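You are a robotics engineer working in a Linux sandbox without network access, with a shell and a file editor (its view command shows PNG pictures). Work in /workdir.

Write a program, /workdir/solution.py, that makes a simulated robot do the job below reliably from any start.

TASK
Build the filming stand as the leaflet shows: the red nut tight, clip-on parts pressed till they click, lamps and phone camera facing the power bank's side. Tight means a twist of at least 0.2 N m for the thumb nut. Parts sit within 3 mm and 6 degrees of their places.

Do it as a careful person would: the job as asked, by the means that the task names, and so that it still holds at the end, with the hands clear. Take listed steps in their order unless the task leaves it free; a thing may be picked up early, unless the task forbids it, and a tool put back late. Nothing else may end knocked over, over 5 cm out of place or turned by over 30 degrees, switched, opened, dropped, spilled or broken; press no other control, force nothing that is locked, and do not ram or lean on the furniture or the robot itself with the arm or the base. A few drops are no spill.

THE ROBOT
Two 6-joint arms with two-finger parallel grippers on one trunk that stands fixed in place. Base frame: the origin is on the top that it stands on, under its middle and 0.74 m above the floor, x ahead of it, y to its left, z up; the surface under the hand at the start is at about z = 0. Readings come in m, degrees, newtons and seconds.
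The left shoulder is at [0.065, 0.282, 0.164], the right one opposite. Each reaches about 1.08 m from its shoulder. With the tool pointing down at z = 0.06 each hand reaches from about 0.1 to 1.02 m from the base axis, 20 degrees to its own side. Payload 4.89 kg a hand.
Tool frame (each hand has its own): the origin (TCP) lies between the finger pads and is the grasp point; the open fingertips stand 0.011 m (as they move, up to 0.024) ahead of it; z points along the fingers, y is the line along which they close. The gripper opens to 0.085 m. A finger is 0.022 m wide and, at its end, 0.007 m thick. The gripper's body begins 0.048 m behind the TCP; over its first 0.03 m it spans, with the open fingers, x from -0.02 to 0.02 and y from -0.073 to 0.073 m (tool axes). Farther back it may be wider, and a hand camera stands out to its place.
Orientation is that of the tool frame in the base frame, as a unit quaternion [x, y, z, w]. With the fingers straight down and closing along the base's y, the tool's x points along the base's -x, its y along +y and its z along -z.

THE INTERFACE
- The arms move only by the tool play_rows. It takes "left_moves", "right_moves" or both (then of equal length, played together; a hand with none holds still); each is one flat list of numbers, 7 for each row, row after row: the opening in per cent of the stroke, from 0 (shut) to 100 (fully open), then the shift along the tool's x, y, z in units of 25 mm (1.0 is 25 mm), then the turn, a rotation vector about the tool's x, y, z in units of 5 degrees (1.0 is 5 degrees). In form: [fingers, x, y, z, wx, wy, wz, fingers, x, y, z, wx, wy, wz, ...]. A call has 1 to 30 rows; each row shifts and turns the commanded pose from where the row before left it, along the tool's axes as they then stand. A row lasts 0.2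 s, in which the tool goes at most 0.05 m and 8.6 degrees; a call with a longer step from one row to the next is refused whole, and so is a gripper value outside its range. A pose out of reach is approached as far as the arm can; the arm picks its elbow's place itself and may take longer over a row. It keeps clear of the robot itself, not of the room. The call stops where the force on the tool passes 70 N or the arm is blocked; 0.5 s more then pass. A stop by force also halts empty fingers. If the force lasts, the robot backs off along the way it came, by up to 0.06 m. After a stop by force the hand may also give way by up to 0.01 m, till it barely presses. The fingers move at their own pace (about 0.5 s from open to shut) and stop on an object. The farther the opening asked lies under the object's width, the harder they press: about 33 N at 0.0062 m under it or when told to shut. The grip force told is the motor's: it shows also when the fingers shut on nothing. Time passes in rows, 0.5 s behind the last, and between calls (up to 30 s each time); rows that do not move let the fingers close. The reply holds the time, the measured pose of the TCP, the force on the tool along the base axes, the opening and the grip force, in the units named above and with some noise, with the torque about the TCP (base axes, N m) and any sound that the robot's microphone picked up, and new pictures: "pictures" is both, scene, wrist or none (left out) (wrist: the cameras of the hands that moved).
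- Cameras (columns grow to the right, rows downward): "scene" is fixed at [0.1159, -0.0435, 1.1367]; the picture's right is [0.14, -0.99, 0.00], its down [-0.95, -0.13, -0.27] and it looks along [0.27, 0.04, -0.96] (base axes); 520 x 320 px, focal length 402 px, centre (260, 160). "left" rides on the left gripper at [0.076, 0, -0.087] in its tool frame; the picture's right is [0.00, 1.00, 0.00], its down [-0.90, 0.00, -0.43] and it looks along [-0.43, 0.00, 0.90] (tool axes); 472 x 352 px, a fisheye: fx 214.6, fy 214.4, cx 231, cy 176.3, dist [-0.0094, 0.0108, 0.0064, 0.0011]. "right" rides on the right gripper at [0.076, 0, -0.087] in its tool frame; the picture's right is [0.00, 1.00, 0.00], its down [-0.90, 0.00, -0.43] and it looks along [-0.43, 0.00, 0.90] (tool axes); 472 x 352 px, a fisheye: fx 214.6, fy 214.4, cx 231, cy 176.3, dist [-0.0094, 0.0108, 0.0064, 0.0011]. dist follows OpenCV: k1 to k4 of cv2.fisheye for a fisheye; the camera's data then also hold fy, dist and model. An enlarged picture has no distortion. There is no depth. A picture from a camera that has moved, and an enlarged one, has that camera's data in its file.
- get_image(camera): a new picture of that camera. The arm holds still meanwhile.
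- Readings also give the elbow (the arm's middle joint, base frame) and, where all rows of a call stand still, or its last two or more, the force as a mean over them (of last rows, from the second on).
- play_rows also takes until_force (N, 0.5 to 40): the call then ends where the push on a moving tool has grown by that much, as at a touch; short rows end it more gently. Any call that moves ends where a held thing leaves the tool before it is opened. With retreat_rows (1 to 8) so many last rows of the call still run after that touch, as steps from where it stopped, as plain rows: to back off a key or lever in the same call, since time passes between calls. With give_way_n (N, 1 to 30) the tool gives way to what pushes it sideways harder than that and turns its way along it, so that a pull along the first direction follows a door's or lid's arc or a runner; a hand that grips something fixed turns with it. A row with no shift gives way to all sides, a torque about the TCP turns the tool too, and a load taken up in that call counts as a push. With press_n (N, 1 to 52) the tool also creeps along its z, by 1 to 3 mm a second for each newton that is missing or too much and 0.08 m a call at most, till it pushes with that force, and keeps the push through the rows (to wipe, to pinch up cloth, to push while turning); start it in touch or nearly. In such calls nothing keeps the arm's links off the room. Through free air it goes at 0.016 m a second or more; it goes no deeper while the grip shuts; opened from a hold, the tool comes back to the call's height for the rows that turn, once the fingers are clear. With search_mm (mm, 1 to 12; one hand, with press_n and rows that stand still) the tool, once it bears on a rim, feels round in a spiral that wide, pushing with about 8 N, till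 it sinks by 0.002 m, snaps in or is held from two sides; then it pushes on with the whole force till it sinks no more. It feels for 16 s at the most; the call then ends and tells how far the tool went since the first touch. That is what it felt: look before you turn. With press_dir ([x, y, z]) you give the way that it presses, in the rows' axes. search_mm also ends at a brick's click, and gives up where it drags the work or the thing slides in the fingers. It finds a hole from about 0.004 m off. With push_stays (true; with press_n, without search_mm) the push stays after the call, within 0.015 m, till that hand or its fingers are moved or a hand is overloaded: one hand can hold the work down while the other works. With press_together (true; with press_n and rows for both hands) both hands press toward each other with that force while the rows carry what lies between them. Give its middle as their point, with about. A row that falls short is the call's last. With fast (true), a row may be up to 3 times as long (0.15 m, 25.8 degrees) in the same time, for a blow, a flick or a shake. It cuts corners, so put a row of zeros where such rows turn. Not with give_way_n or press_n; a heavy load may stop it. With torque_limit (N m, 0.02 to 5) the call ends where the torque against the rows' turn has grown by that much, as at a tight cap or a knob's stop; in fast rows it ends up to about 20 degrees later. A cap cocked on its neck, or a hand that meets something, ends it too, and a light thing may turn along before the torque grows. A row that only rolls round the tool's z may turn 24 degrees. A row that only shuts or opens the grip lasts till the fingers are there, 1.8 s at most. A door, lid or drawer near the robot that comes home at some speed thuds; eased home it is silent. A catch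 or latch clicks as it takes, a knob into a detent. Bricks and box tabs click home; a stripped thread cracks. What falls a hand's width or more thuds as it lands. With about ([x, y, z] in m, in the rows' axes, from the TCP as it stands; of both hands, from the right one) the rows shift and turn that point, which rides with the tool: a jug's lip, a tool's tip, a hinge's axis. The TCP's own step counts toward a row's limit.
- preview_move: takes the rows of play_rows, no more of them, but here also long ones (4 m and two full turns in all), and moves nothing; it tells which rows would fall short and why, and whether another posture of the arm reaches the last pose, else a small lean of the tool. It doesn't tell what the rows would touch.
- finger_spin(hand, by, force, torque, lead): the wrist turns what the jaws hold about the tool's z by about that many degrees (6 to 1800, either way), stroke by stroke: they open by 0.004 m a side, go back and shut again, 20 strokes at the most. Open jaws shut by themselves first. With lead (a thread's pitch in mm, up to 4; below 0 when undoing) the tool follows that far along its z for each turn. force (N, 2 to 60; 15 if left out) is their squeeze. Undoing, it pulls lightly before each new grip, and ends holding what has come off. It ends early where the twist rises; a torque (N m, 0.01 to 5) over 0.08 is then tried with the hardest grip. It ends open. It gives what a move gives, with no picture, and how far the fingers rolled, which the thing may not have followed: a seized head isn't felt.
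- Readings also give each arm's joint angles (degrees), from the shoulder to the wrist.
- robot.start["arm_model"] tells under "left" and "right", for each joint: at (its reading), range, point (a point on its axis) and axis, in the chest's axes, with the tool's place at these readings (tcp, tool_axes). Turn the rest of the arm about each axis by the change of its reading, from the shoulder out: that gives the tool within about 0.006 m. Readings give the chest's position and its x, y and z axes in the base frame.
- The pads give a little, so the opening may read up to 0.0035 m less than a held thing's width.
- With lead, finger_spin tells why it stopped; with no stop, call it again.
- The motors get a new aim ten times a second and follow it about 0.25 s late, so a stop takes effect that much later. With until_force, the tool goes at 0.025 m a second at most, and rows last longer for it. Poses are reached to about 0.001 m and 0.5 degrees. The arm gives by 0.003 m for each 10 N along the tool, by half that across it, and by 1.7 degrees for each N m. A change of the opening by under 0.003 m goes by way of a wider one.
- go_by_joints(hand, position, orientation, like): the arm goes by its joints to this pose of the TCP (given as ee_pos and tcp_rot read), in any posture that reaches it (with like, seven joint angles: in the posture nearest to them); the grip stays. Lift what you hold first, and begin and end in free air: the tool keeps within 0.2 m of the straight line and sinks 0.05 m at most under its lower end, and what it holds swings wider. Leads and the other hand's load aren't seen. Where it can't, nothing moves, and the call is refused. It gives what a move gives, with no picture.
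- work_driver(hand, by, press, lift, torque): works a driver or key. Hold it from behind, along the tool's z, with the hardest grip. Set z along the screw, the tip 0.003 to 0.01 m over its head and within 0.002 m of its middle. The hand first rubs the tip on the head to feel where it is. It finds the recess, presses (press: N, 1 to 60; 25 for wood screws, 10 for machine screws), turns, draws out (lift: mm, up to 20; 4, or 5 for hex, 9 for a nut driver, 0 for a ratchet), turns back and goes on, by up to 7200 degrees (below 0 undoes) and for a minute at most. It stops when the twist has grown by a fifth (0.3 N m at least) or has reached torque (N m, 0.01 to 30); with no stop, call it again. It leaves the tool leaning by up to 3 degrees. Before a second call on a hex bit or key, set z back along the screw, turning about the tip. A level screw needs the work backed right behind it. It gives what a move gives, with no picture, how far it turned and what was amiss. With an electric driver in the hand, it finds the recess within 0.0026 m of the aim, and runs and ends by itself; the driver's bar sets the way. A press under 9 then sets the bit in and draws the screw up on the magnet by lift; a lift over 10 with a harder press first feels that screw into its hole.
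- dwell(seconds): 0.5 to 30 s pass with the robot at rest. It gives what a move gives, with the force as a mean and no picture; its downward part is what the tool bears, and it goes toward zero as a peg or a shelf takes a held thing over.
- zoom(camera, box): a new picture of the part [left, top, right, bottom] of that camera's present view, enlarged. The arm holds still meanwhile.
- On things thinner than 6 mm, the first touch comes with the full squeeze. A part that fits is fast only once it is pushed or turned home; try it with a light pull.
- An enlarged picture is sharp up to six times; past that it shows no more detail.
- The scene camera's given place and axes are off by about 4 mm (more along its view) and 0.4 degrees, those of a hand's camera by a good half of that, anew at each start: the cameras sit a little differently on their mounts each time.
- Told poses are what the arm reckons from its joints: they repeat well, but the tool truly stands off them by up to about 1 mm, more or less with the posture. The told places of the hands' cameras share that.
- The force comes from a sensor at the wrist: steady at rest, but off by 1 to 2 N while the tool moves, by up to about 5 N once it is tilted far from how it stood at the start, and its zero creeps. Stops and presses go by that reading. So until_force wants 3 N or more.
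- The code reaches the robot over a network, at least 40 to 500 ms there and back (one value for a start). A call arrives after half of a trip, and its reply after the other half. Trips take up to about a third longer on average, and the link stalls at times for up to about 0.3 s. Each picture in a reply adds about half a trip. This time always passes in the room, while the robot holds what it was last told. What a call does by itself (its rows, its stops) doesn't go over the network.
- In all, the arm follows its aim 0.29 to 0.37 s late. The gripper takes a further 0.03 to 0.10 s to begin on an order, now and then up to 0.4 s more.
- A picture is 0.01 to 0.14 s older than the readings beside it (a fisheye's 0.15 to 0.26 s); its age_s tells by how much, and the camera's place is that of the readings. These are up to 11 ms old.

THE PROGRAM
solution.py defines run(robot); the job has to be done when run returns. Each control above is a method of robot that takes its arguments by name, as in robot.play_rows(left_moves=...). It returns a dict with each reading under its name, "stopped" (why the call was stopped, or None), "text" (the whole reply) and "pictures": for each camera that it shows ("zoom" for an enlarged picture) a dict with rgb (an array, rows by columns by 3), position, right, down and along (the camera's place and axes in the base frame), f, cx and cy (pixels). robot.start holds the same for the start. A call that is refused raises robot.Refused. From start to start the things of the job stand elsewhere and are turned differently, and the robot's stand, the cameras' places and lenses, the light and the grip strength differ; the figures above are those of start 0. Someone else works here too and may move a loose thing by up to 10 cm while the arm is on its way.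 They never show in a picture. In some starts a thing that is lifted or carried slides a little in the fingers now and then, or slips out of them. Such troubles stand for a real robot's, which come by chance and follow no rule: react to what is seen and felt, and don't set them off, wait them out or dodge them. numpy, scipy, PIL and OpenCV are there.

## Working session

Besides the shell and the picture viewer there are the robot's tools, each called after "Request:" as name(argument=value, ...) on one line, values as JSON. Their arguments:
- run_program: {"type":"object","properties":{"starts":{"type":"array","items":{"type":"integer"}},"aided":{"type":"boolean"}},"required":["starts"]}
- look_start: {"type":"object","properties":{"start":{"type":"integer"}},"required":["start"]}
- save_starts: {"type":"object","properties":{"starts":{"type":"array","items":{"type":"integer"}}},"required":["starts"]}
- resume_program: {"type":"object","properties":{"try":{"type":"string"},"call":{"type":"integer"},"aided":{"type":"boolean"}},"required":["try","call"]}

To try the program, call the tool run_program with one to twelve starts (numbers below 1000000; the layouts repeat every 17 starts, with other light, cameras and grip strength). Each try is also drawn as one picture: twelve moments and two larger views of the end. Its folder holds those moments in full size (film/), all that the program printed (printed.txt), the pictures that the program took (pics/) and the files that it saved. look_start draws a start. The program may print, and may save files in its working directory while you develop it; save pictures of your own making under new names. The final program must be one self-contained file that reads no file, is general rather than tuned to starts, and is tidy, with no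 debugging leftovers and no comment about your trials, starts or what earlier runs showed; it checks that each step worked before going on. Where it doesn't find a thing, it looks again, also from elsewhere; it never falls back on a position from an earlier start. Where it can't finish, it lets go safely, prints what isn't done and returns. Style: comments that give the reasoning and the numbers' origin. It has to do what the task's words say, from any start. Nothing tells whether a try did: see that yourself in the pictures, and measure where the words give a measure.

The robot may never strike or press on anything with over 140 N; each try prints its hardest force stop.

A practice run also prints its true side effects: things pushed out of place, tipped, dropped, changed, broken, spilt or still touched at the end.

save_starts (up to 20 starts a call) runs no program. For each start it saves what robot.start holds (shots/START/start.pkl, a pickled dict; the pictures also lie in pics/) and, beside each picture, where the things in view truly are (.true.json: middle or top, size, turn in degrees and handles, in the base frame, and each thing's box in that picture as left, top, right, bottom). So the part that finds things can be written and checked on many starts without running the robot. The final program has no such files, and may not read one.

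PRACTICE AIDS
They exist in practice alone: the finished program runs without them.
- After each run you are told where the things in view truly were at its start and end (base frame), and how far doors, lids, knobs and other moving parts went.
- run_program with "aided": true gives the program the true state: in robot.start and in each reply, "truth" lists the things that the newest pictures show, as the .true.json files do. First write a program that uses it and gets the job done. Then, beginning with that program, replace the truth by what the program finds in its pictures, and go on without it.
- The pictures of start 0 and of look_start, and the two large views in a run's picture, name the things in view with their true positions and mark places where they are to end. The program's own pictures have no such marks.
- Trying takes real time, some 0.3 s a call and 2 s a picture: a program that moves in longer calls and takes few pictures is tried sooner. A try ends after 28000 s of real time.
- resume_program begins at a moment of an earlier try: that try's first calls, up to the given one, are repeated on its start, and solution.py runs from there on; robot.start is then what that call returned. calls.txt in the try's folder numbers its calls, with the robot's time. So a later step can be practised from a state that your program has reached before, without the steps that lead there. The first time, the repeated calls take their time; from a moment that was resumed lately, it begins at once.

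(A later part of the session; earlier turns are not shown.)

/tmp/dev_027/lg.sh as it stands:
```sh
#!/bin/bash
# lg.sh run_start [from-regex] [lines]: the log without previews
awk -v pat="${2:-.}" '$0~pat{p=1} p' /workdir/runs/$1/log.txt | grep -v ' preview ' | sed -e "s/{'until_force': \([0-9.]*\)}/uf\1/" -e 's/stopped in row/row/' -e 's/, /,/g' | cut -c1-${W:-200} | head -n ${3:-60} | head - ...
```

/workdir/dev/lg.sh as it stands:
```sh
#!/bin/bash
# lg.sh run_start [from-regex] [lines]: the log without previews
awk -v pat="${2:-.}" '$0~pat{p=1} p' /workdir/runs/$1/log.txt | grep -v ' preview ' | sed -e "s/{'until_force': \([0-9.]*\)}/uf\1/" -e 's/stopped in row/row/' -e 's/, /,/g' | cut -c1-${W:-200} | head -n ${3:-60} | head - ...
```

```bash
cd /workdir; cat dev/p9_scout.py
```

```text
# ----------------------------------------------------------------------------
# Looking for things and measuring them
# ----------------------------------------------------------------------------

FOUND = 0.24  # the merit from which a find counts: true ones get 0.3 to 0.8, look-alikes under 0.2
SHARP = 0.4   # the same for the support of a fit in a close-up
# Large things first, since what they hide and what they explain helps with the small ones
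SEARCH_ORDER = ("leaflet", "foot", "bar", "block", "bar rest", "left lamp", "right lamp", "cradle", "microphone",
                "power bank", "nut", "windshield", "phone", "blue filter", "orange filter", "column")
# Six patches that cover the table, each small enough for one undistorted picture
TILES = [np.array([(x + a * 0.18, y + b * 0.2, 0.03) for a in (-1, 0, 1) for b in (-1, 0, 1)])
         for x in (0.19, 0.53) for y in (-0.37, 0, 0.37)]


def square(centre, half):
    """The part of the table within so much of a point."""
    return (*np.maximum(centre[:2] - half, TABLE[:2]), *np.minimum(centre[:2] + half, TABLE[2:]))


def is_level(T):
    return abs(T[2, :3]).max() > np.cos(2 * DEG)


class Scout:
    """Keeps the room's things where the hand cameras show them."""

    def __init__(self, room):
        self.room, self.eyes = room, Eyes(room)
        self.decoys = collections.defaultdict(list)  # for each thing, where it was wrongly taken to be

    @staticmethod
    def lookout(at):
        """A tool pose there whose camera faces the middle of the table."""
        return tool_down(at, 0, np.arctan2(0.38 - at[0], 0.55) - 10 * DEG)

    def overview(self, unsure):
        """Pictures of the table: by each hand of its own side, and by both of the whole.
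        The unsure arms first look at their fingertips again, now against another background."""
        room, views = self.room, []
        homes = {arm: self.lookout(room.pose_by_base(arm, arm.q[0], 0.42, 0.44, 0)[:3, 3]) for arm in room.arms.values()}
        for arm, home in homes.items():
            arm.go([raised(arm.T, max(0, 0.40 - arm.T[2, 3])), home])
            room.least_swing[arm] = min(room.least_swing[arm], arm.q[0] - 2 * DEG)
            if arm in unsure:
                self.eyes.calibrate(arm)
        for arm in homes:
            views += [self.eyes.close_up(arm.hand, tile, 0) for tile in TILES if tile[4, 1] * arm.linkage.base[1] >= 0]
        for arm, spot in zip(homes, ((0.28, 0.04, 0.42), (0.49, -0.02, 0.44))):
            if self.visit(arm, self.lookout(spot)):
                views += [self.eyes.close_up(arm.hand, tile, 0) for tile in TILES]
                self.visit(arm, homes[arm])
        return views

    def survey(self):
        room = self.room
        unsure = [arm for arm in room.arms.values() if not self.eyes.calibrate(arm)]
        views = self.overview(unsure)
        for name in SEARCH_ORDER:
            self.spot(room.things[name], views, self.whereabouts(room.things[name]))
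        for name in ("column", "foot", "block", *STEPS):
            if room.things[name].missing:
                self.find(room.things[name])
            room.least_swing = {}
        # The bar lies on its rest, and may hide nearly all of it.
        bar, rest = room.things["bar"], room.things["bar rest"]
        if rest.missing or shape_gap(rest.shape, rest.T, bar.points) > 0.008:
            room.shift(rest, flat(*bar.centre[:2], 0, yaw_of(bar.T)))

    def whereabouts(self, thing):
        """The area in which a thing is looked for first: the flat parts stand in the block, the bar's rest by the bar."""
        beside = self.room.things["bar" if thing.kind == "bar rest" else "block"]
        if beside.missing or thing.kind not in ("bar rest", *THIN):
            return TABLE
        return square(beside.centre, beside.shape.reach)

    def visit(self, arm, T):
        """Go to a place to look from, if there is a clear way."""
        if self.room.gap(arm, self.room.posture(arm, T), self.room.standing()) < TRAVEL_GAP:
            return False
        try:
            self.room.travel(arm, T)
        except NoWay:
            return False
        return True

    def spot(self, thing, views, area, fallen=False):
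        """Search an area of these pictures for a thing that stands as it did at first or, if it may have fallen, anyhow."""
        if not views:
            return False
        whole, others = self.room.whole(thing), self.room.around(*self.room.family(thing))
        ways = [RESTS.get(thing.kind, [np.eye(4)])] + [None] * fallen
        _, merit, T = max((locate(whole, views, others, area, rests, self.decoys[thing]) for rests in ways), key=lambda find: find[0])
        if thing.shape.round.all() and abs(T[2, 2]) < 0.9:  # A round part that lies is gripped along its y, so that is set level.
            T = T @ flat(0, 0, 0, np.arctan2(T[2, 1], T[2, 0]))
        if merit >= FOUND:
            self.room.shift(thing, T)
        return merit >= FOUND

    def circle(self, centre, half):
        """Pictures of all within so much of a point, from up to three sides."""
        patch = centre + half * np.array([(a, b, 0) for a in (-1, 0, 1) for b in (-1, 0, 1)])
        arms = sorted(self.room.arms.values(), key=lambda arm: (arm.load is not None, -centre[1] * arm.linkage.base[1]))
        views = []
        for side in (0, 120, -120):
            for arm, height, turn in itertools.product(arms, 0.1 + 0.8 * half + np.array([0, 0.07, 0.14]), (0, 40, -40)):
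                if self.visit(arm, flat(*centre, (side + turn) * DEG) @ tool_down((-0.055, 0, height), 0, 15 * DEG)):
                    views.append(self.eyes.close_up(arm.hand, patch, 0))
                    break
        return views

    def find(self, thing):
        """Look for a missing thing: about its last place first, then all over the table. What
        is found is looked at again from closer by, which tells how it lies and that it is no look-alike."""
        centres, fallen = [tile[4] for tile in TILES], thing.name in STEPS
        if thing.T is not None:
            last = np.array((*thing.centre[:2], 0.03))
            centres = [last] + sorted(centres, key=lambda centre: np.linalg.norm(centre - last))
        for centre in centres:
            views = self.circle(centre, 0.17)
            if self.spot(thing, views, square(centre, 0.24), fallen):
                views += self.circle(thing.centre, min(thing.shape.reach + 0.03, 0.15))
                if self.spot(thing, views, square(thing.centre, 0.02), fallen):
                    return self.review(thing, views)
                self.give_up(thing)
        raise Hopeless(f"the {thing.name} is nowhere to be seen")

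    def give_up(self, thing):
        """Note that a thing isn't as it was taken to be."""
        thing.missing = True
        self.decoys[thing].append(thing.centre)

    def review(self, cause, views):
        """A falling part may have knocked others near it aside; note where these pictures show them."""
        for thing in self.room.things.values():
            loose = thing.name in STEPS and not (thing.host or thing.missing or thing is cause)
            if loose and np.linalg.norm(thing.centre - cause.centre) < 0.15 + thing.shape.reach:
                fit = settle(thing, thing.T, views, self.room.around(thing), not is_level(thing.T))
                if fit.seen > 0.5 and fit.score * likeness(thing.shape, fit.T, views, self.room.around(thing)) < FOUND:
                    self.spot(thing, views, square(thing.centre, 0.12), fallen=True)

    def look(self, arm, thing, focus, shift=0.0):
        """Close-ups of a thing about a point of it, with room for a shift: of a large one a wide and a narrow one."""
        distance = np.linalg.norm(thing.points - focus, axis=1)
        parts = [thing.points[distance < reach] for reach in ((0.13, 0.035) if thing.shape.reach > 0.09 else (0.13,))]
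        return [self.eyes.close_up(arm.hand, np.vstack([points, points + shift])) for points in parts]

    def fit(self, thing, views, start=None, **spans):
        """Fit a thing to pictures, within these spans of the start or else of
        its noted pose, along and about the level axes that lie along the thing."""
        start, searched = thing.T if start is None else start, 3
        if thing.shape.round.all() and abs(start[2, 2]) > 0.9:
            searched -= "rz" in list(spans)[:searched]
            spans.pop("rz", None)
        noted = self.room.things[thing.name]
        others = self.room.around(*([thing] if thing is noted else self.room.family(noted)))
        axes = pose(apply(start, thing.shape.centre), (0, 0, yaw_of(start)))
        return Fit(thing.shape, start, views, freedoms(axes, **spans), others, searched)

    def refit_base(self, thing, views):
        """Set right the pose of a thing or, if it is mounted, that of the bar or the foot with all
        that is on it, whose many edges rule out mix-ups. False if these pictures don't show it there."""
        base = self.room.base(thing)
        whole = self.room.whole(base)
        spans = dict(x=0.006, y=0.006, rz=min(0.006 / whole.shape.reach, 12 * DEG), z=0.0005)
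        if base.kind == "bar":  # it may lie askew on its rest, and has some play on the column
            spans.update(rz=4 * DEG, z=0.002, rx=3 * DEG, ry=1 * DEG)
        elif not is_level(base.T):
            spans.update(z=0.0015, rx=3 * DEG, ry=3 * DEG)
        fit = self.fit(whole, views, **spans)
        if fit.support >= SHARP:
            self.room.shift(base, fit.T)
        return fit.support >= SHARP

    def confirm(self, arm, thing, focus=None):
        """Set a standing thing's pose right by a close look; False if it isn't there."""
        base = self.room.base(thing)
        views = self.look(arm, self.room.whole(base), thing.centre if focus is None else focus)
        if not self.refit_base(thing, views):
            return False
        if base is not thing:
            fit = self.fit(thing, views[-1:], x=0.0015, y=0.0015, rz=2 * DEG, z=0.0003)
            if fit.support >= SHARP:
                self.room.shift(thing, fit.T)
        return True

    def height_over_seat(self, arm, thing, glance):
        """How far over its noted place a mounted part is seen, or None if it isn't seen there. A glance
        from where the hand is can only tell that all is well; else it is looked at from round about."""
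        def measure(views, heights):
            self.refit_base(thing, views)
            fits = [self.fit(thing, views, start=raised(thing.T, height), z=0.002, x=0.0015, y=0.0015, rx=2 * DEG, ry=2 * DEG, rz=2 * DEG)
                    for height in heights]
            fit = max(fits, key=lambda fit: fit.score + fit.support)
            off = apply(fit.T, thing.shape.centre) - thing.centre
            sure = fit.seen > 0.3 and fit.score > 0.5 and np.hypot(*off[:2]) < 0.003 and apart(fit.T, thing.T)[1] < 5 * DEG
            return off[2] if sure else None

        height = measure(self.look(arm, thing, thing.centre), [0]) if glance else None
        if height is None or height > 1.5 * MM:
            views = self.circle(thing.centre, thing.shape.reach + 0.02)
            height = measure(views, np.arange(0, STEPS[thing.name].depth, 0.004)) if views else None
        return height

    def look_in_hand(self, arm):
        """Note how the held part sits; False if it can't be made out.

        One picture tells distance badly (1 to 2 mm). So the part is taken to have slid only the way that its
        weight pulls, by up to the pads' length, unless a hold that is off sideways or turned fits far better."""
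        thing, others, pivot = arm.load, self.room.around(arm.load), arm.T[:3, 3]
        if thing.kind in THIN and arm.width < 0.01:  # It is seen edge on, which tells nothing; touch has to.
            return True
        axes = arm.T @ pose(turn=(0, np.arctan2(-arm.T[2, 0], 0.05 - arm.T[2, 2]), 0))
        views = self.look(arm, thing, thing.centre, 0.015 * axes[:3, 2])

        def best(starts, searched, **spans):
            fits = [Fit(thing.shape, T, views, freedoms(moved(axes, apply(T, thing.shape.centre) - pivot), **spans), others, searched)
                    for T in starts]
            return max((((fit.score + fit.support) / 2 * min(1, fit.seen / 0.25), fit.T) for fit in fits), key=lambda pair: pair[0])

        slides = [moved(thing.T, slide * axes[:3, 2]) for slide in np.arange(-0.01, 0.036, 0.005)]
        merit, T = best(slides, 1, z=0.003, x=0.5 * MM, y=0.4 * MM, ry=0.3 * DEG)
        if merit < 0.72:  # A true hold gets 0.6 to 0.95, a false one 0.6 at the most.
            turns = [pose(pivot, turn * DEG * axes[:3, 1]) @ pose(-pivot) @ thing.T for turn in (0, 20, -20, 45, -45)]
            free = best([T] + turns * (merit < 0.55), 4, x=0.008, z=0.008, ry=12 * DEG, y=0.6 * MM, rx=0.5 * DEG, rz=0.5 * DEG)
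            merit, T = free if free[0] > merit + 0.18 else (merit, T)
        if merit >= 0.5:
            arm.hold, thing.T = inv(arm.T) @ T, T
        return merit >= 0.5
```

Request:
run_program(starts=[85,86,87,88,89,90,92], aided=true)

```text
start 85: the program ran to its end; ended at 1302 s after 784 calls; force stops 0; side effects: none; picture: runs/028_start85/film.png
truly, at the start (base frame, m): cast foot middle [0.326, 0.092, 0.02], turned -178.0 degrees; power bank middle [0.317, 0.432, 0.011], turned -46.0 degrees; cross bar middle [0.481, -0.046, 0.022], turned -95.0 degrees; purple phone middle [0.472, 0.379, 0.043], turned -93.0 degrees; blue filter middle [0.414, 0.425, 0.044], turned -93.0 degrees; orange filter middle [0.41, 0.343, 0.044], turned -93.0 degrees; square column middle [0.295, 0.258, 0.064], turned 81.0 degrees; thumb nut middle [0.235, -0.036, 0.006], turned 50.0 degrees; phone cradle middle [0.12, 0.237, 0.016], turned 71.0 degrees; video lamp middle [0.218, -0.382, 0.033], turned 37.0 degrees; video lamp middle [0.367, -0.06, 0.033], turned 48.0 degrees; microphone middle [0.355, -0.203, 0.038], turned 62.0 degrees; foam windshield middle [0.186, -0.279, 0.02], turned -81.0 degrees; leaflet middle [0.686, 0.161, 0.133], turned -92.0 degrees; slotted block middle [0.441, 0.345, 0.014], turned -93.0 degrees; bar rest middle [0.481, -0.046, 0.006], turned -95.0 degrees
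truly, at the end (base frame, m): cast foot middle [0.326, 0.092, 0.02], turned -178.0 degrees; power bank middle [0.325, 0.128, 0.027], turned -178.0 degrees; cross bar middle [0.327, 0.076, 0.136], turned -178.0 degrees; purple phone middle [0.326, 0.093, 0.182], turned -178.0 degrees; blue filter middle [0.448, 0.092, 0.184], turned -178.0 degrees; orange filter middle [0.205, 0.086, 0.184], turned -179.0 degrees; square column middle [0.327, 0.062, 0.08], turned 92.0 degrees; thumb nut middle [0.327, 0.062, 0.14], turned 37.0 degrees; phone cradle middle [0.326, 0.093, 0.15], turned 2.0 degrees; video lamp middle [0.449, 0.08, 0.167], turned -178.0 degrees; video lamp middle [0.205, 0.074, 0.167], turned -178.0 degrees; microphone middle [0.267, 0.059, 0.172], turned 114.0 degrees; foam windshield middle [0.267, 0.059, 0.205], turned -29.0 degrees
Trying again: the nut slipped out of the fingers.
The stand is built.

start 86: the program ran to its end; ended at 1438 s after 828 calls; force stops 0; side effects: none; picture: runs/028_start86/film.png
truly, at the start (base frame, m): cast foot middle [0.221, -0.011, 0.02], turned -112.0 degrees; power bank middle [0.21, 0.339, 0.011], turned 176.0 degrees; cross bar middle [0.461, -0.032, 0.022], turned -92.0 degrees; purple phone middle [0.427, 0.343, 0.043], turned -86.0 degrees; blue filter middle [0.364, 0.382, 0.044], turned -86.0 degrees; orange filter middle [0.369, 0.3, 0.044], turned -86.0 degrees; square column middle [0.496, 0.276, 0.064], turned -154.0 degrees; thumb nut middle [0.545, -0.257, 0.006], turned 92.0 degrees; phone cradle middle [0.375, 0.111, 0.016], turned -132.0 degrees; video lamp middle [0.452, -0.428, 0.033], turned 26.0 degrees; video lamp middle [0.338, -0.382, 0.033], turned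 169.0 degrees; microphone middle [0.277, -0.281, 0.038], turned 18.0 degrees; foam windshield middle [0.175, -0.327, 0.02], turned 98.0 degrees; leaflet middle [0.669, 0.025, 0.133], turned -90.0 degrees; slotted block middle [0.399, 0.306, 0.014], turned -86.0 degrees; bar rest middle [0.461, -0.032, 0.006], turned -92.0 degrees
truly, at the end (base frame, m): cast foot middle [0.221, -0.011, 0.02], turned -112.0 degrees; power bank middle [0.187, 0.003, 0.027], turned 67.0 degrees; cross bar middle [0.236, -0.016, 0.136], turned -114.0 degrees; purple phone middle [0.22, -0.009, 0.182], turned -114.0 degrees; blue filter middle [0.273, 0.1, 0.184], turned -113.0 degrees; orange filter middle [0.174, -0.123, 0.184], turned -114.0 degrees; square column middle [0.249, -0.022, 0.08], turned 158.0 degrees; thumb nut middle [0.249, -0.022, 0.14], turned 97.0 degrees; phone cradle middle [0.22, -0.009, 0.15], turned -114.0 degrees; video lamp middle [0.284, 0.096, 0.167], turned -113.0 degrees; video lamp middle [0.185, -0.127, 0.167], turned -113.0 degrees; microphone middle [0.225, -0.077, 0.172], turned 62.0 degrees; foam windshield middle [0.225, -0.077, 0.205], turned 162.0 degrees
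The stand is built.

start 87: the program ran to its end; ended at 1305 s after 720 calls; force stops 0; side effects: none; picture: runs/028_start87/film.png
truly, at the start (base frame, m): cast foot middle [0.346, -0.03, 0.02], turned 94.0 degrees; power bank middle [0.113, -0.029, 0.011], turned -70.0 degrees; cross bar middle [0.407, -0.187, 0.019], turned 179.0 degrees; purple phone middle [0.44, 0.282, 0.043], turned -94.0 degrees; blue filter middle [0.384, 0.329, 0.044], turned -94.0 degrees; orange filter middle [0.378, 0.247, 0.044], turned -94.0 degrees; square column middle [0.537, 0.242, 0.064], turned 165.0 degrees; thumb nut middle [0.191, 0.042, 0.006], turned -41.0 degrees; phone cradle middle [0.174, 0.299, 0.016], turned -150.0 degrees; video lamp middle [0.426, -0.329, 0.033], turned 18.0 degrees; video lamp middle [0.32, -0.503, 0.033], turned 137.0 degrees; microphone middle [0.145, -0.32, 0.038], turned 12.0 degrees; foam windshield middle [0.168, -0.229, 0.02], turned 53.0 degrees; leaflet middle [0.695, -0.117, 0.133], turned -86.0 degrees; slotted block middle [0.408, 0.249, 0.014], turned -94.0 degrees; bar rest middle [0.484, -0.088, 0.006], turned -91.0 degrees
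truly, at the end (base frame, m): cast foot middle [0.346, -0.03, 0.02], turned 94.0 degrees; power bank middle [0.382, -0.027, 0.027], turned -86.0 degrees; cross bar middle [0.33, -0.031, 0.136], turned 93.0 degrees; purple phone middle [0.44, 0.282, 0.043], turned -94.0 degrees; blue filter middle [0.384, 0.329, 0.044], turned -94.0 degrees; orange filter middle [0.378, 0.247, 0.044], turned -94.0 degrees; square column middle [0.316, -0.032, 0.08], turned 94.0 degrees; thumb nut middle [0.316, -0.032, 0.14], turned -72.0 degrees; phone cradle middle [0.347, -0.03, 0.15], turned -87.0 degrees; video lamp middle [0.337, -0.153, 0.167], turned 94.0 degrees; video lamp middle [0.324, 0.091, 0.167], turned 93.0 degrees; microphone middle [0.311, 0.028, 0.172], turned 27.0 degrees; foam windshield middle [0.314, -0.003, 0.158], turned -130.0 degrees
he row's line, as far along as the tool got).
Trying again: the left arm fell short by 4 mm (stopped in row 9 (left hand): the force on the tool changed by as much as was asked; the commanded pose now lies on the row's line, as far along as the tool got).
Trying again: the left arm fell short by 4 mm (stopped in row 10 (left hand): the force on the tool changed by as much as was asked; the commanded pose now lies on the row's line, as far along as the tool got).
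Trying again: the left arm fell short by 3 mm (stopped in row 10 (left hand): the force on the tool changed by as much as was asked; the commanded pose now lies on the row's line, as far along as the tool got).
Trying again: the left arm fell short by 4 mm (stopped in row 10 (left hand): the force on the tool changed by as much as was asked; the commanded pose now lies on the row's line, as far along as the tool got).
Trying again: the left arm fell short by 2 mm (stopped in row 10 (left hand): the force on the tool changed by as much as was asked; the commanded pose now lies on the row's line, as far along as the tool got).
Trying again: the left arm fell short by 3 mm (stopped in row 10 (left hand): the force on the tool changed by as much as was asked; the commanded pose now lies on the row's line, as far along as the tool got).
Trying again: the left arm fell short by 3 mm (stopped in row 10 (left hand): the force on the tool changed by as much as was asked; the commanded pose now lies on the row's line, as far along as the tool got).
Trying again: the left arm fell short by 3 mm (stopped in row 10 (left hand): the force on the tool changed by as much as was asked; the commanded pose now lies on the row's line, as far along as the tool got).
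Trying again: the left arm fell short by 3 mm (stopped in row 10 (left hand): the force on the tool changed by as much as was asked; the commanded pose now lies on the row's line, as far along as the tool got).
Trying again: the left arm fell short by 2 mm (stopped in row 10 (left hand): the force on the tool changed by as much as was asked; the commanded pose now lies on the row's line, as far along as the tool got).
Trying again: the left arm fell short by 2 mm (stopped in row 10 (left hand): the force on the tool changed by as much as was asked; the commanded pose now lies on the row's line, as far along as the tool got).
Not done: 12 tries at the windshield failed; the blue filter isn't mounted; the orange filter isn't mounted; the phone isn't mounted.

start 88: the program ran to its end; ended at 1542 s after 796 calls; force stops 0; side effects: none; picture: runs/028_start88/film.png
truly, at the start (base frame, m): cast foot middle [0.229, -0.072, 0.02], turned 83.0 degrees; power bank middle [0.214, 0.311, 0.011], turned -8.0 degrees; cross bar middle [0.432, -0.139, 0.018], turned 71.0 degrees; purple phone middle [0.406, 0.297, 0.043], turned -91.0 degrees; blue filter middle [0.347, 0.341, 0.044], turned -91.0 degrees; orange filter middle [0.345, 0.259, 0.044], turned -91.0 degrees; square column middle [0.493, 0.219, 0.064], turned 4.0 degrees; thumb nut middle [0.305, -0.395, 0.006], turned -154.0 degrees; phone cradle middle [0.264, 0.092, 0.016], turned -168.0 degrees; video lamp middle [0.17, -0.279, 0.033], turned -57.0 degrees; video lamp middle [0.43, -0.365, 0.033], turned -35.0 degrees; microphone middle [0.32, -0.304, 0.038], turned -81.0 degrees; foam windshield middle [0.496, -0.388, 0.02], turned -8.0 degrees; bar rest middle [0.483, -0.157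, 0.006], turned -86.0 degrees; leaflet middle [0.684, -0.047, 0.133], turned -95.0 degrees; slotted block middle [0.375, 0.263, 0.014], turned -91.0 degrees
truly, at the end (base frame, m): cast foot middle [0.229, -0.072, 0.02], turned 83.0 degrees; power bank middle [0.264, -0.076, 0.027], turned -97.0 degrees; cross bar middle [0.213, -0.07, 0.136], turned 83.0 degrees; purple phone middle [0.23, -0.072, 0.182], turned 83.0 degrees; blue filter middle [0.213, -0.192, 0.184], turned -97.0 degrees; orange filter middle [0.24, 0.05, 0.184], turned -97.0 degrees; square column middle [0.199, -0.068, 0.08], turned -97.0 degrees; thumb nut middle [0.199, -0.068, 0.14], turned -128.0 degrees; phone cradle middle [0.23, -0.072, 0.15], turned 83.0 degrees; video lamp middle [0.201, -0.191, 0.167], turned 83.0 degrees; video lamp middle [0.228, 0.051, 0.167], turned 83.0 degrees; microphone middle [0.205, -0.009, 0.172], turned -9.0 degrees; foam windshield middle [0.205, -0.009, 0.205], turned 73.0 degrees
Trying again: the power bank slipped out of the fingers.
The stand is built.

start 89: the program ran to its end; ended at 1586 s after 780 calls; force stops 0; side effects: none; picture: runs/028_start89/film.png
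truly, at the start (base frame, m): cast foot middle [0.332, -0.026, 0.02], turned -126.0 degrees; power bank middle [0.246, 0.202, 0.011], turned -135.0 degrees; cross bar middle [0.55, 0.123, 0.016], turned -89.0 degrees; purple phone middle [0.447, 0.367, 0.043], turned -82.0 degrees; blue filter middle [0.382, 0.402, 0.044], turned -82.0 degrees; orange filter middle [0.393, 0.321, 0.044], turned -82.0 degrees; square column middle [0.26, 0.308, 0.064], turned -108.0 degrees; thumb nut middle [0.171, 0.087, 0.006], turned 142.0 degrees; phone cradle middle [0.183, 0.475, 0.016], turned -55.0 degrees; video lamp middle [0.145, -0.043, 0.033], turned 84.0 degrees; video lamp middle [0.312, -0.226, 0.033], turned -15.0 degrees; microphone middle [0.409, -0.223, 0.038], turned 103.0 degrees; foam windshield middle [0.545, -0.238, 0.02], turned -2.0 degrees; slotted block middle [0.422, 0.329, 0.014], turned -82.0 degrees; leaflet middle [0.714, 0.033, 0.133], turned -88.0 degrees; bar rest middle [0.49, -0.007, 0.006], turned -90.0 degrees
truly, at the end (base frame, m): cast foot middle [0.332, -0.026, 0.02], turned -126.0 degrees; power bank middle [0.303, -0.005, 0.027], turned -126.0 degrees; cross bar middle [0.346, -0.035, 0.136], turned -126.0 degrees; purple phone middle [0.332, -0.025, 0.182], turned -126.0 degrees; blue filter middle [0.406, 0.071, 0.184], turned -126.0 degrees; orange filter middle [0.263, -0.126, 0.184], turned -126.0 degrees; square column middle [0.357, -0.043, 0.08], turned -126.0 degrees; thumb nut middle [0.357, -0.043, 0.14], turned 144.0 degrees; phone cradle middle [0.332, -0.025, 0.15], turned -126.0 degrees; video lamp middle [0.273, -0.133, 0.167], turned -126.0 degrees; video lamp middle [0.416, 0.065, 0.167], turned -126.0 degrees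; microphone middle [0.322, -0.092, 0.172], turned 129.0 degrees; foam windshield middle [0.322, -0.092, 0.205], turned 23.0 degrees
Trying again: the left lamp is no longer where it was.
The stand is built.

start 90: the program ran to its end; ended at 1915 s after 962 calls; force stops 0; side effects: none; picture: runs/028_start90/film.png
truly, at the start (base frame, m): cast foot middle [0.349, 0.03, 0.02], turned -99.0 degrees; power bank middle [0.301, 0.171, 0.011], turned -178.0 degrees; cross bar middle [0.503, -0.117, 0.022], turned -100.0 degrees; purple phone middle [0.453, 0.332, 0.043], turned -89.0 degrees; blue filter middle [0.393, 0.374, 0.044], turned -89.0 degrees; orange filter middle [0.394, 0.292, 0.044], turned -89.0 degrees; square column middle [0.545, 0.317, 0.064], turned -172.0 degrees; thumb nut middle [0.329, -0.111, 0.006], turned 137.0 degrees; phone cradle middle [0.322, 0.26, 0.016], turned 102.0 degrees; video lamp middle [0.316, -0.301, 0.033], turned -157.0 degrees; video lamp middle [0.218, -0.415, 0.033], turned -66.0 degrees; microphone middle [0.41, -0.258, 0.038], turned -112.0 degrees; foam windshield middle [0.367, -0.197, 0.02], turned 121.0 degrees; bar rest middle [0.503, -0.117, 0.006], turned -100.0 degrees; leaflet middle [0.684, 0.019, 0.133], turned -93.0 degrees; slotted block middle [0.424, 0.296, 0.014], turned -89.0 degrees
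truly, at the end (base frame, m): cast foot middle [0.285, 0.007, 0.02], turned -100.0 degrees; power bank middle [0.249, 0.013, 0.027], turned 80.0 degrees; cross bar middle [0.301, 0.004, 0.136], turned -102.0 degrees; purple phone middle [0.284, 0.009, 0.182], turned -102.0 degrees; blue filter middle [0.312, 0.127, 0.184], turned -102.0 degrees; orange filter middle [0.263, -0.112, 0.184], turned -102.0 degrees; square column middle [0.314, 0.002, 0.08], turned 169.0 degrees; thumb nut middle [0.314, 0.002, 0.14], turned 79.0 degrees; phone cradle middle [0.284, 0.008, 0.15], turned 78.0 degrees; video lamp middle [0.275, -0.115, 0.167], turned -102.0 degrees; video lamp middle [0.324, 0.124, 0.167], turned -102.0 degrees; microphone middle [0.303, -0.057, 0.172], turned -75.0 degrees; foam windshield middle [0.303, -0.057, 0.205], turned 154.0 degrees
Trying again: the power bank and its place can't be made out.
Trying again: the nut slipped out of the fingers.
The stand is built.

start 92: the program ran to its end; ended at 1534 s after 795 calls; force stops 0; side effects: none; picture: runs/028_start92/film.png
truly, at the start (base frame, m): cast foot middle [0.219, -0.051, 0.02], turned 163.0 degrees; power bank middle [0.287, 0.246, 0.011], turned 76.0 degrees; cross bar middle [0.486, -0.085, 0.022], turned -90.0 degrees; purple phone middle [0.432, 0.258, 0.043], turned -90.0 degrees; blue filter middle [0.372, 0.301, 0.044], turned -90.0 degrees; orange filter middle [0.372, 0.219, 0.044], turned -90.0 degrees; square column middle [0.59, 0.105, 0.064], turned -48.0 degrees; thumb nut middle [0.372, -0.256, 0.006], turned -18.0 degrees; phone cradle middle [0.086, 0.205, 0.016], turned -131.0 degrees; video lamp middle [0.275, -0.45, 0.033], turned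 -31.0 degrees; video lamp middle [0.258, -0.225, 0.033], turned 43.0 degrees; microphone middle [0.371, -0.074, 0.038], turned 30.0 degrees; foam windshield middle [0.381, -0.157, 0.02], turned 148.0 degrees; slotted block middle [0.402, 0.223, 0.014], turned -90.0 degrees; leaflet middle [0.666, -0.159, 0.133], turned -97.0 degrees; bar rest middle [0.486, -0.085, 0.006], turned -90.0 degrees
truly, at the end (base frame, m): cast foot middle [0.219, -0.051, 0.02], turned 163.0 degrees; power bank middle [0.229, -0.016, 0.027], turned -17.0 degrees; cross bar middle [0.215, -0.066, 0.136], turned 163.0 degrees; purple phone middle [0.219, -0.05, 0.182], turned 163.0 degrees; blue filter middle [0.335, -0.089, 0.184], turned 163.0 degrees; orange filter middle [0.102, -0.018, 0.184], turned 163.0 degrees; square column middle [0.21, -0.08, 0.08], turned -107.0 degrees; thumb nut middle [0.21, -0.08, 0.14], turned 16.0 degrees; phone cradle middle [0.22, -0.05, 0.15], turned 163.0 degrees; video lamp middle [0.332, -0.1, 0.167], turned 163.0 degrees; video lamp middle [0.098, -0.03, 0.167], turned 163.0 degrees; microphone middle [0.153, -0.063, 0.172], turned 24.0 degrees; foam windshield middle [0.153, -0.063, 0.205], turned 169.0 degrees
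The stand is built.
```

```bash
cd /workdir; W=230 dev/lg.sh 028_start87 '== windshield' 70
```

```text
== windshield call 560 1616s clicks 5
  look42 windshield: [0.9,0.1,0.0] [0.0,0.0,0.0] score 0.94 sup 0.93 seen 1.00 f1415
  picked windshield left tilt 0/0 firm #576 w31.5 F[0.2,0.4,0.7]
  look43 windshield held: False [0.0,0.0,0.0] [0.0,0.0,0.0] score 0.35 sup 0.34 seen 0.23 fit 10/16
  look44 windshield held: True [-26.1,-0.0,-12.0] [-0.0,-44.0,0.0] score 0.46 sup 0.57 seen 0.39 fit 15/16
  look45 bar+: [-0.8,-0.3,-0.4] [-0.2,-0.0,0.0] score 0.75 sup 0.74 seen 0.55 f1345
  look46 microphone: [-0.1,0.0,0.0] [0.0,0.0,0.0] score 0.75 sup 0.69 seen 0.89 f1345
  inserted: left -12.3 off [1.8,-3.2,-12.3] [0.0,0.0,0.0]
  press column 641
   #646 t1196 l uf5 p[313.8,-31.3,186.9] F[-0.7,-2.3,4.1] M[0.02,-0.03,-0.05] w0.0 row 10: touch 
!! Trying again: the left arm fell short by 3 mm (row 10 (left hand): the force on the tool changed by as much as was asked; the commanded pose now lies on the row's line,as far along as the tool got).
  press column 647
   #652 t1204 l uf5 p[313.5,-30.7,187.3] F[-0.2,-1.5,-0.5] M[-0.02,0.01,-0.03] w0.0 row 9: touch 
!! Trying again: the left arm fell short by 4 mm (row 9 (left hand): the force on the tool changed by as much as was asked; the commanded pose now lies on the row's line,as far along as the tool got).
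  press column 653
   #658 t1212 l uf5 p[313.8,-31.1,187.1] F[-0.8,-2.0,4.0] M[0.06,0.03,-0.04] w0.0 row 10: touch 
!! Trying again: the left arm fell short by 4 mm (row 10 (left hand): the force on the tool changed by as much as was asked; the commanded pose now lies on the row's line,as far along as the tool got).
  press column 659
   #664 t1221 l uf5 p[313.4,-31.0,186.6] F[-0.4,-2.1,3.4] M[-0.05,0.04,-0.01] w0.0 row 10: touch 
!! Trying again: the left arm fell short by 3 mm (row 10 (left hand): the force on the tool changed by as much as was asked; the commanded pose now lies on the row's line,as far along as the tool got).
  press column 665
   #670 t1229 l uf5 p[314.0,-30.4,187.5] F[-0.7,-2.6,4.5] M[0.0,0.03,-0.03] w0.0 row 10: touch 
!! Trying again: the left arm fell short by 4 mm (row 10 (left hand): the force on the tool changed by as much as was asked; the commanded pose now lies on the row's line,as far along as the tool got).
  press column 671
   #676 t1238 l uf5 p[313.3,-30.9,185.9] F[-0.8,-2.6,5.0] M[-0.03,0.01,-0.01] w0.0 row 10: touch 
!! Trying again: the left arm fell short by 2 mm (row 10 (left hand): the force on the tool changed by as much as was asked; the commanded pose now lies on the row's line,as far along as the tool got).
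  press column 677
   #682 t1246 l uf5 p[314.5,-30.9,186.5] F[-1.0,-2.0,3.7] M[-0.02,-0.01,-0.02] w0.0 row 10: touch 
!! Trying again: the left arm fell short by 3 mm (row 10 (left hand): the force on the tool changed by as much as was asked; the commanded pose now lies on the row's line,as far along as the tool got).
  press column 683
   #688 t1255 l uf5 p[313.7,-30.2,186.8] F[-1.3,-3.2,5.0] M[0.02,0.02,-0.04] w0.0 row 10: touch 
!! Trying again: the left arm fell short by 3 mm (row 10 (left hand): the force on the tool changed by as much as was asked; the commanded pose now lies on the row's line,as far along as the tool got).
  press column 689
   #694 t1264 l uf5 p[314.3,-31.0,186.4] F[-0.3,-1.7,2.9] M[0.03,0.01,-0.04] w0.0 row 10: touch 
!! Trying again: the left arm fell short by 3 mm (row 10 (left hand): the force on the tool changed by as much as was asked; the commanded pose now lies on the row's line,as far along as the tool got).
  press column 695
   #700 t1272 l uf5 p[313.6,-30.8,186.2] F[-0.7,-2.0,4.3] M[-0.01,0.05,-0.03] w0.0 row 10: touch 
!! Trying again: the left arm fell short by 3 mm (row 10 (left hand): the force on the tool changed by as much as was asked; the commanded pose now lies on the row's line,as far along as the tool got).
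  press column 701
   #706 t1281 l uf5 p[313.2,-30.8,186.0] F[-0.4,-2.5,4.0] M[0.05,0.0,-0.04] w0.0 row 10: touch 
!! Trying again: the left arm fell short by 2 mm (row 10 (left hand): the force on the tool changed by as much as was asked; the commanded pose now lies on the row's line,as far along as the tool got).
  press column 707
   #712 t1289 l uf5 p[313.3,-30.7,186.0] F[-0.7,-1.6,3.4] M[-0.05,-0.02,-0.02] w0.0 row 10: touch 
!! Trying again: the left arm fell short by 2 mm (row 10 (left hand): the force on the tool changed by as much as was asked; the commanded pose now lies on the row's line,as far along as the tool got).
!! Not done: 12 tries at the windshield failed; the blue filter isn't mounted; the orange filter isn't mounted; the phone isn't mounted.
END 720 2041s clicks 5
```

View /workdir/runs/028_start87/film.png

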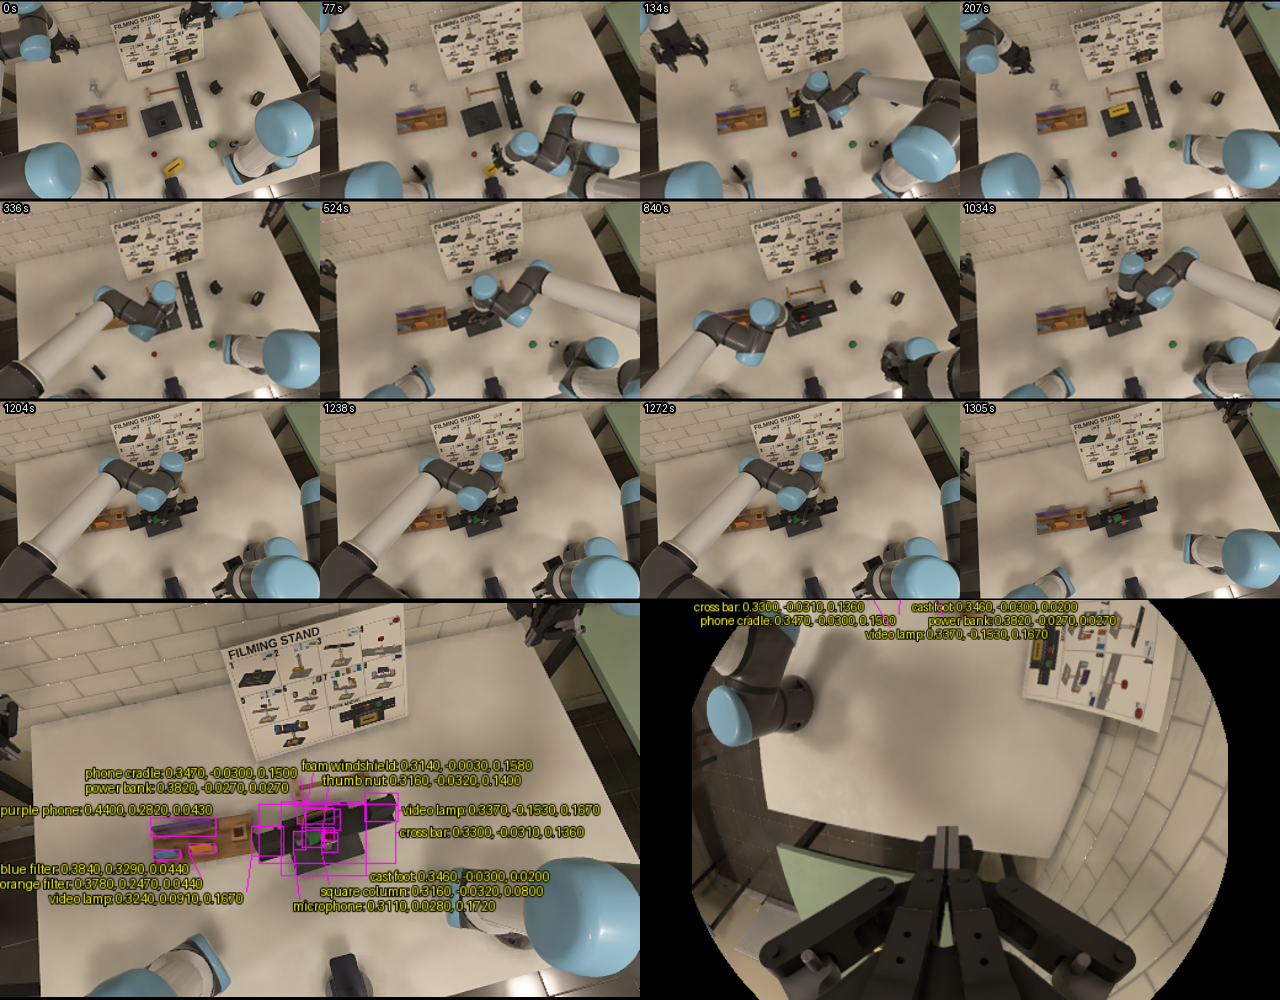

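```bash
cd /workdir; cat dev/lv.py; cat dev/held.py; cat /tmp/hh.sh
```

```text
"""Offline access to a run's records: R=Run('runs/022_start1'); R.view(n), R.fit(k), R.sheet(ks)"""
import sys,pickle,glob; sys.path.insert(0,'/workdir/dev')
from lib import *
import lib as L, fake, grid
from PIL import Image, ImageDraw
def diff(A,B,axes=None):
    R=(A if axes is None else axes)[:3,:3]
    return f"{np.round(R.T@(B[:3,3]-A[:3,3])/MM,1)} {np.round(R.T@A[:3,:3]@turn_of(inv(A)@B)/DEG,1)}"
def overlay(view,items,others=()):
    im=(255*(view.rgb/255.)**0.6).astype('uint8')
    for shape,T in items:
        t=Trace(view,shape,T,others,0.001)
        for p,o in zip(t.pixels,t.outline):
            x,y=np.rint(p).astype(int); im[y:y+2,x:x+2]=(255,0,0) if o else (0,200,255)
    return im
def sheet(ims,cols=4,scale=0.7,labels=None,out='/tmp/g.png'):
    w=int(472*scale); rows=(len(ims)+cols-1)//cols; S=Image.new('RGB',(cols*w,rows*w))
    for k,im in enumerate(ims):
        im=Image.fromarray(im); r=w/max(im.size); im=im.resize((int(im.size[0]*r),int(im.size[1]*r)),Image.LANCZOS)
        if labels: ImageDraw.Draw(im).text((2,2),str(labels[k]),fill=(255,255,0))
        S.paste(im,(k%cols*w,k//cols*w))
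    S.save(out)
class Run:
    def __init__(s,d):
        d=d if '/' in d else glob.glob(f'/workdir/runs/{d}')[0]
        s.d=d; s.recs=[]; f=open(d+'/rec.pkl','rb')
        while True:
            try: s.recs.append(pickle.load(f))
            except Exception: break
        s.of=lambda kind:[r for r in s.recs if r['kind']==kind]
        s.start=s.of('start')[-1]['start']; robot=fake.Fake(0,L); robot.start=s.start
        s.room=Room(robot); s.scout=Scout(s.room); s.eyes=s.scout.eyes; s.views={r['n']:r for r in s.of('view')}; s.fits=s.of('fit'); s.spots=s.of('spot'); s.cache={}
        files=sorted(glob.glob(d+'/pics/*_zoom.png'),key=lambda p:int(p.split('/')[-1].split('_')[0]))
        s.files=dict(zip(sorted(s.views),files[len(files)-len(s.views):] if len(files)>len(s.views)+1 else files))
    def view(s,n):
        v=s.views[n]; T=v.get('told',v.get('T'))
        for h,a in s.room.arms.items(): a.read(v['arms'][h])
        if n not in s.cache:
            rgb=np.array(Image.open(s.files[n]).convert('RGB'))
            w=s.cache[n]=View(dict(rgb=rgb,position=T[:3,3],right=T[:3,0],down=T[:3,1],along=T[:3,2],f=v['f'],cx=v['centre'][0]+.5,cy=v['centre'][1]+.5),v['T'] if 'T' in v else T@s.eyes.mounts[v['camera']],s.eyes.screens()); w.camera=v['camera']; w.n=n; w.truth=v['truth']
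        return s.cache[n]
    def load(s,r):
        """set the room as it was for a fit or spot record; returns thing, views"""
        s.eyes.mounts.update(r['mounts'])
        for n,t in s.room.things.items(): t.T=r['T'][n]; t.missing=r['missing'][n]; t.host=s.room.things.get(r['host'][n])
        return s.room.things[r['name']],[s.view(n) for n in r['views']]
    def pictures(s,k):
        r=s.fits[k]; th,views=s.load(r)
        return [overlay(v,[(th.shape,r['after'])],s.room.around(th)) for v in views]
    def sheet(s,ks,**o):
        ims=[(k,im) for k in ks for im in s.pictures(k)]
        sheet([i for _,i in ims],labels=[k for k,_ in ims],**o)
"""held.py runs...: the in-hand estimator on recorded views, against the truth"""
import sys,glob,time; sys.path.insert(0,'/workdir/dev')
from slides import *
dice=np.random.default_rng(0)
for d in sorted(sum([glob.glob(f'/workdir/runs/{p}') for p in sys.argv[1:]],[])):
    try: R=Run(d)
    except Exception as e: continue
    seen=set(); count=collections.Counter()
    for r in R.fits:
        if r['axes'] is None or r['views'][0] in seen: continue
        seen.add(r['views'][0]); count[r['name']]+=1
        if count[r['name']]>2: continue
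        th,views=R.load(r); t=true_centre(R.views[r['views'][0]],th,r['before'])
        if t is None: continue
        arm=R.room.arms[views[0].camera]; R.scout.look=lambda *a: views
        if apart(arm.T,r['axes'])[0]>0.002: continue
        out=[]
        F=L.Fit; rec=[]
        for up in (0,dice.uniform(3,22)):
            down=arm.T@pose(turn=(0,np.arctan2(-arm.T[2,0],0.05-arm.T[2,2]),0))
            th.T=moved(r['before'],-up*MM*down[:3,2]); arm.load=th; arm.hold=inv(arm.T)@th.T; t0=time.time()
            ms=[]; lk=L.likeness
            def l2(*a,**k): v=lk(*a,**k); ms.append((v,a[1])); return v
            L.likeness=l2
            def F2(*a,**k): f=F(*a,**k); rec.append(f); return f
            L.Fit=F2; rec.clear()
            ok=R.scout.look_in_hand(arm); L.likeness=lk; L.Fit=F; arm.load=None
            k=[i for i,f in enumerate(rec) if f.T is th.T]
            m=[(f.score+f.support)/2*min(1,f.seen/.25) for f in rec]
            rival=max([m[i] for i,f in enumerate(rec) if apart(f.T,th.T)[0]>0.004],default=0)
            e=arm.T[:3,:3].T@(th.centre-np.array(t['centre']))/MM
            out.append(f"up{up:2.0f} {'ok' if ok else 'NO'} k{k} s{rec[k[0]].score if k else 0:.2f} m{m[k[0]] if k else max(m):.2f}/{rival:.2f} e{np.round(e,1).tolist()} {time.time()-t0:.1f}s"+(' ***' if np.linalg.norm(e)>2.2 or not ok else ''))
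        print(d[-7:],r['k'],r['name'],' | '.join(out),flush=True)
    R.cache.clear()
cd /workdir; export OMP_NUM_THREADS=1 OPENBLAS_NUM_THREADS=1
(timeout 550 python3 dev/held.py '027_start7[2468]' '024_start5[139]' > /tmp/h0.txt 2>&1 &  timeout 550 python3 dev/held.py '027_start77' '027_start80' '024_start5[24678]' > /tmp/h1.txt 2>&1; wait); cat /tmp/h0.txt /tmp/h1.txt | wc -l; grep -h '\*\*\*\|Error' /tmp/h0.txt /tmp/h1.txt | cut -c1-200 | head -40
cat /tmp/h0.txt /tmp/h1.txt | python3 -c "
import sys,re,collections,numpy as np
D=collections.defaultdict(list)
for l in sys.stdin:
    m=re.match(r'\S+ \d+ (.*?) up',l)
    if m:
        for a,b in re.findall(r' m([\d.]+)/([\d.]+)',l): D[m[1].split()[-1]].append((float(a),float(b)))
for k,v in D.items(): v=np.array(v); print(k,len(v),'merit min/med',v[:,0].min(),np.median(v[:,0]),'rival max',v[:,1].max(),'margin min',round((v[:,0]-v[:,1]).min(),2))
"
```

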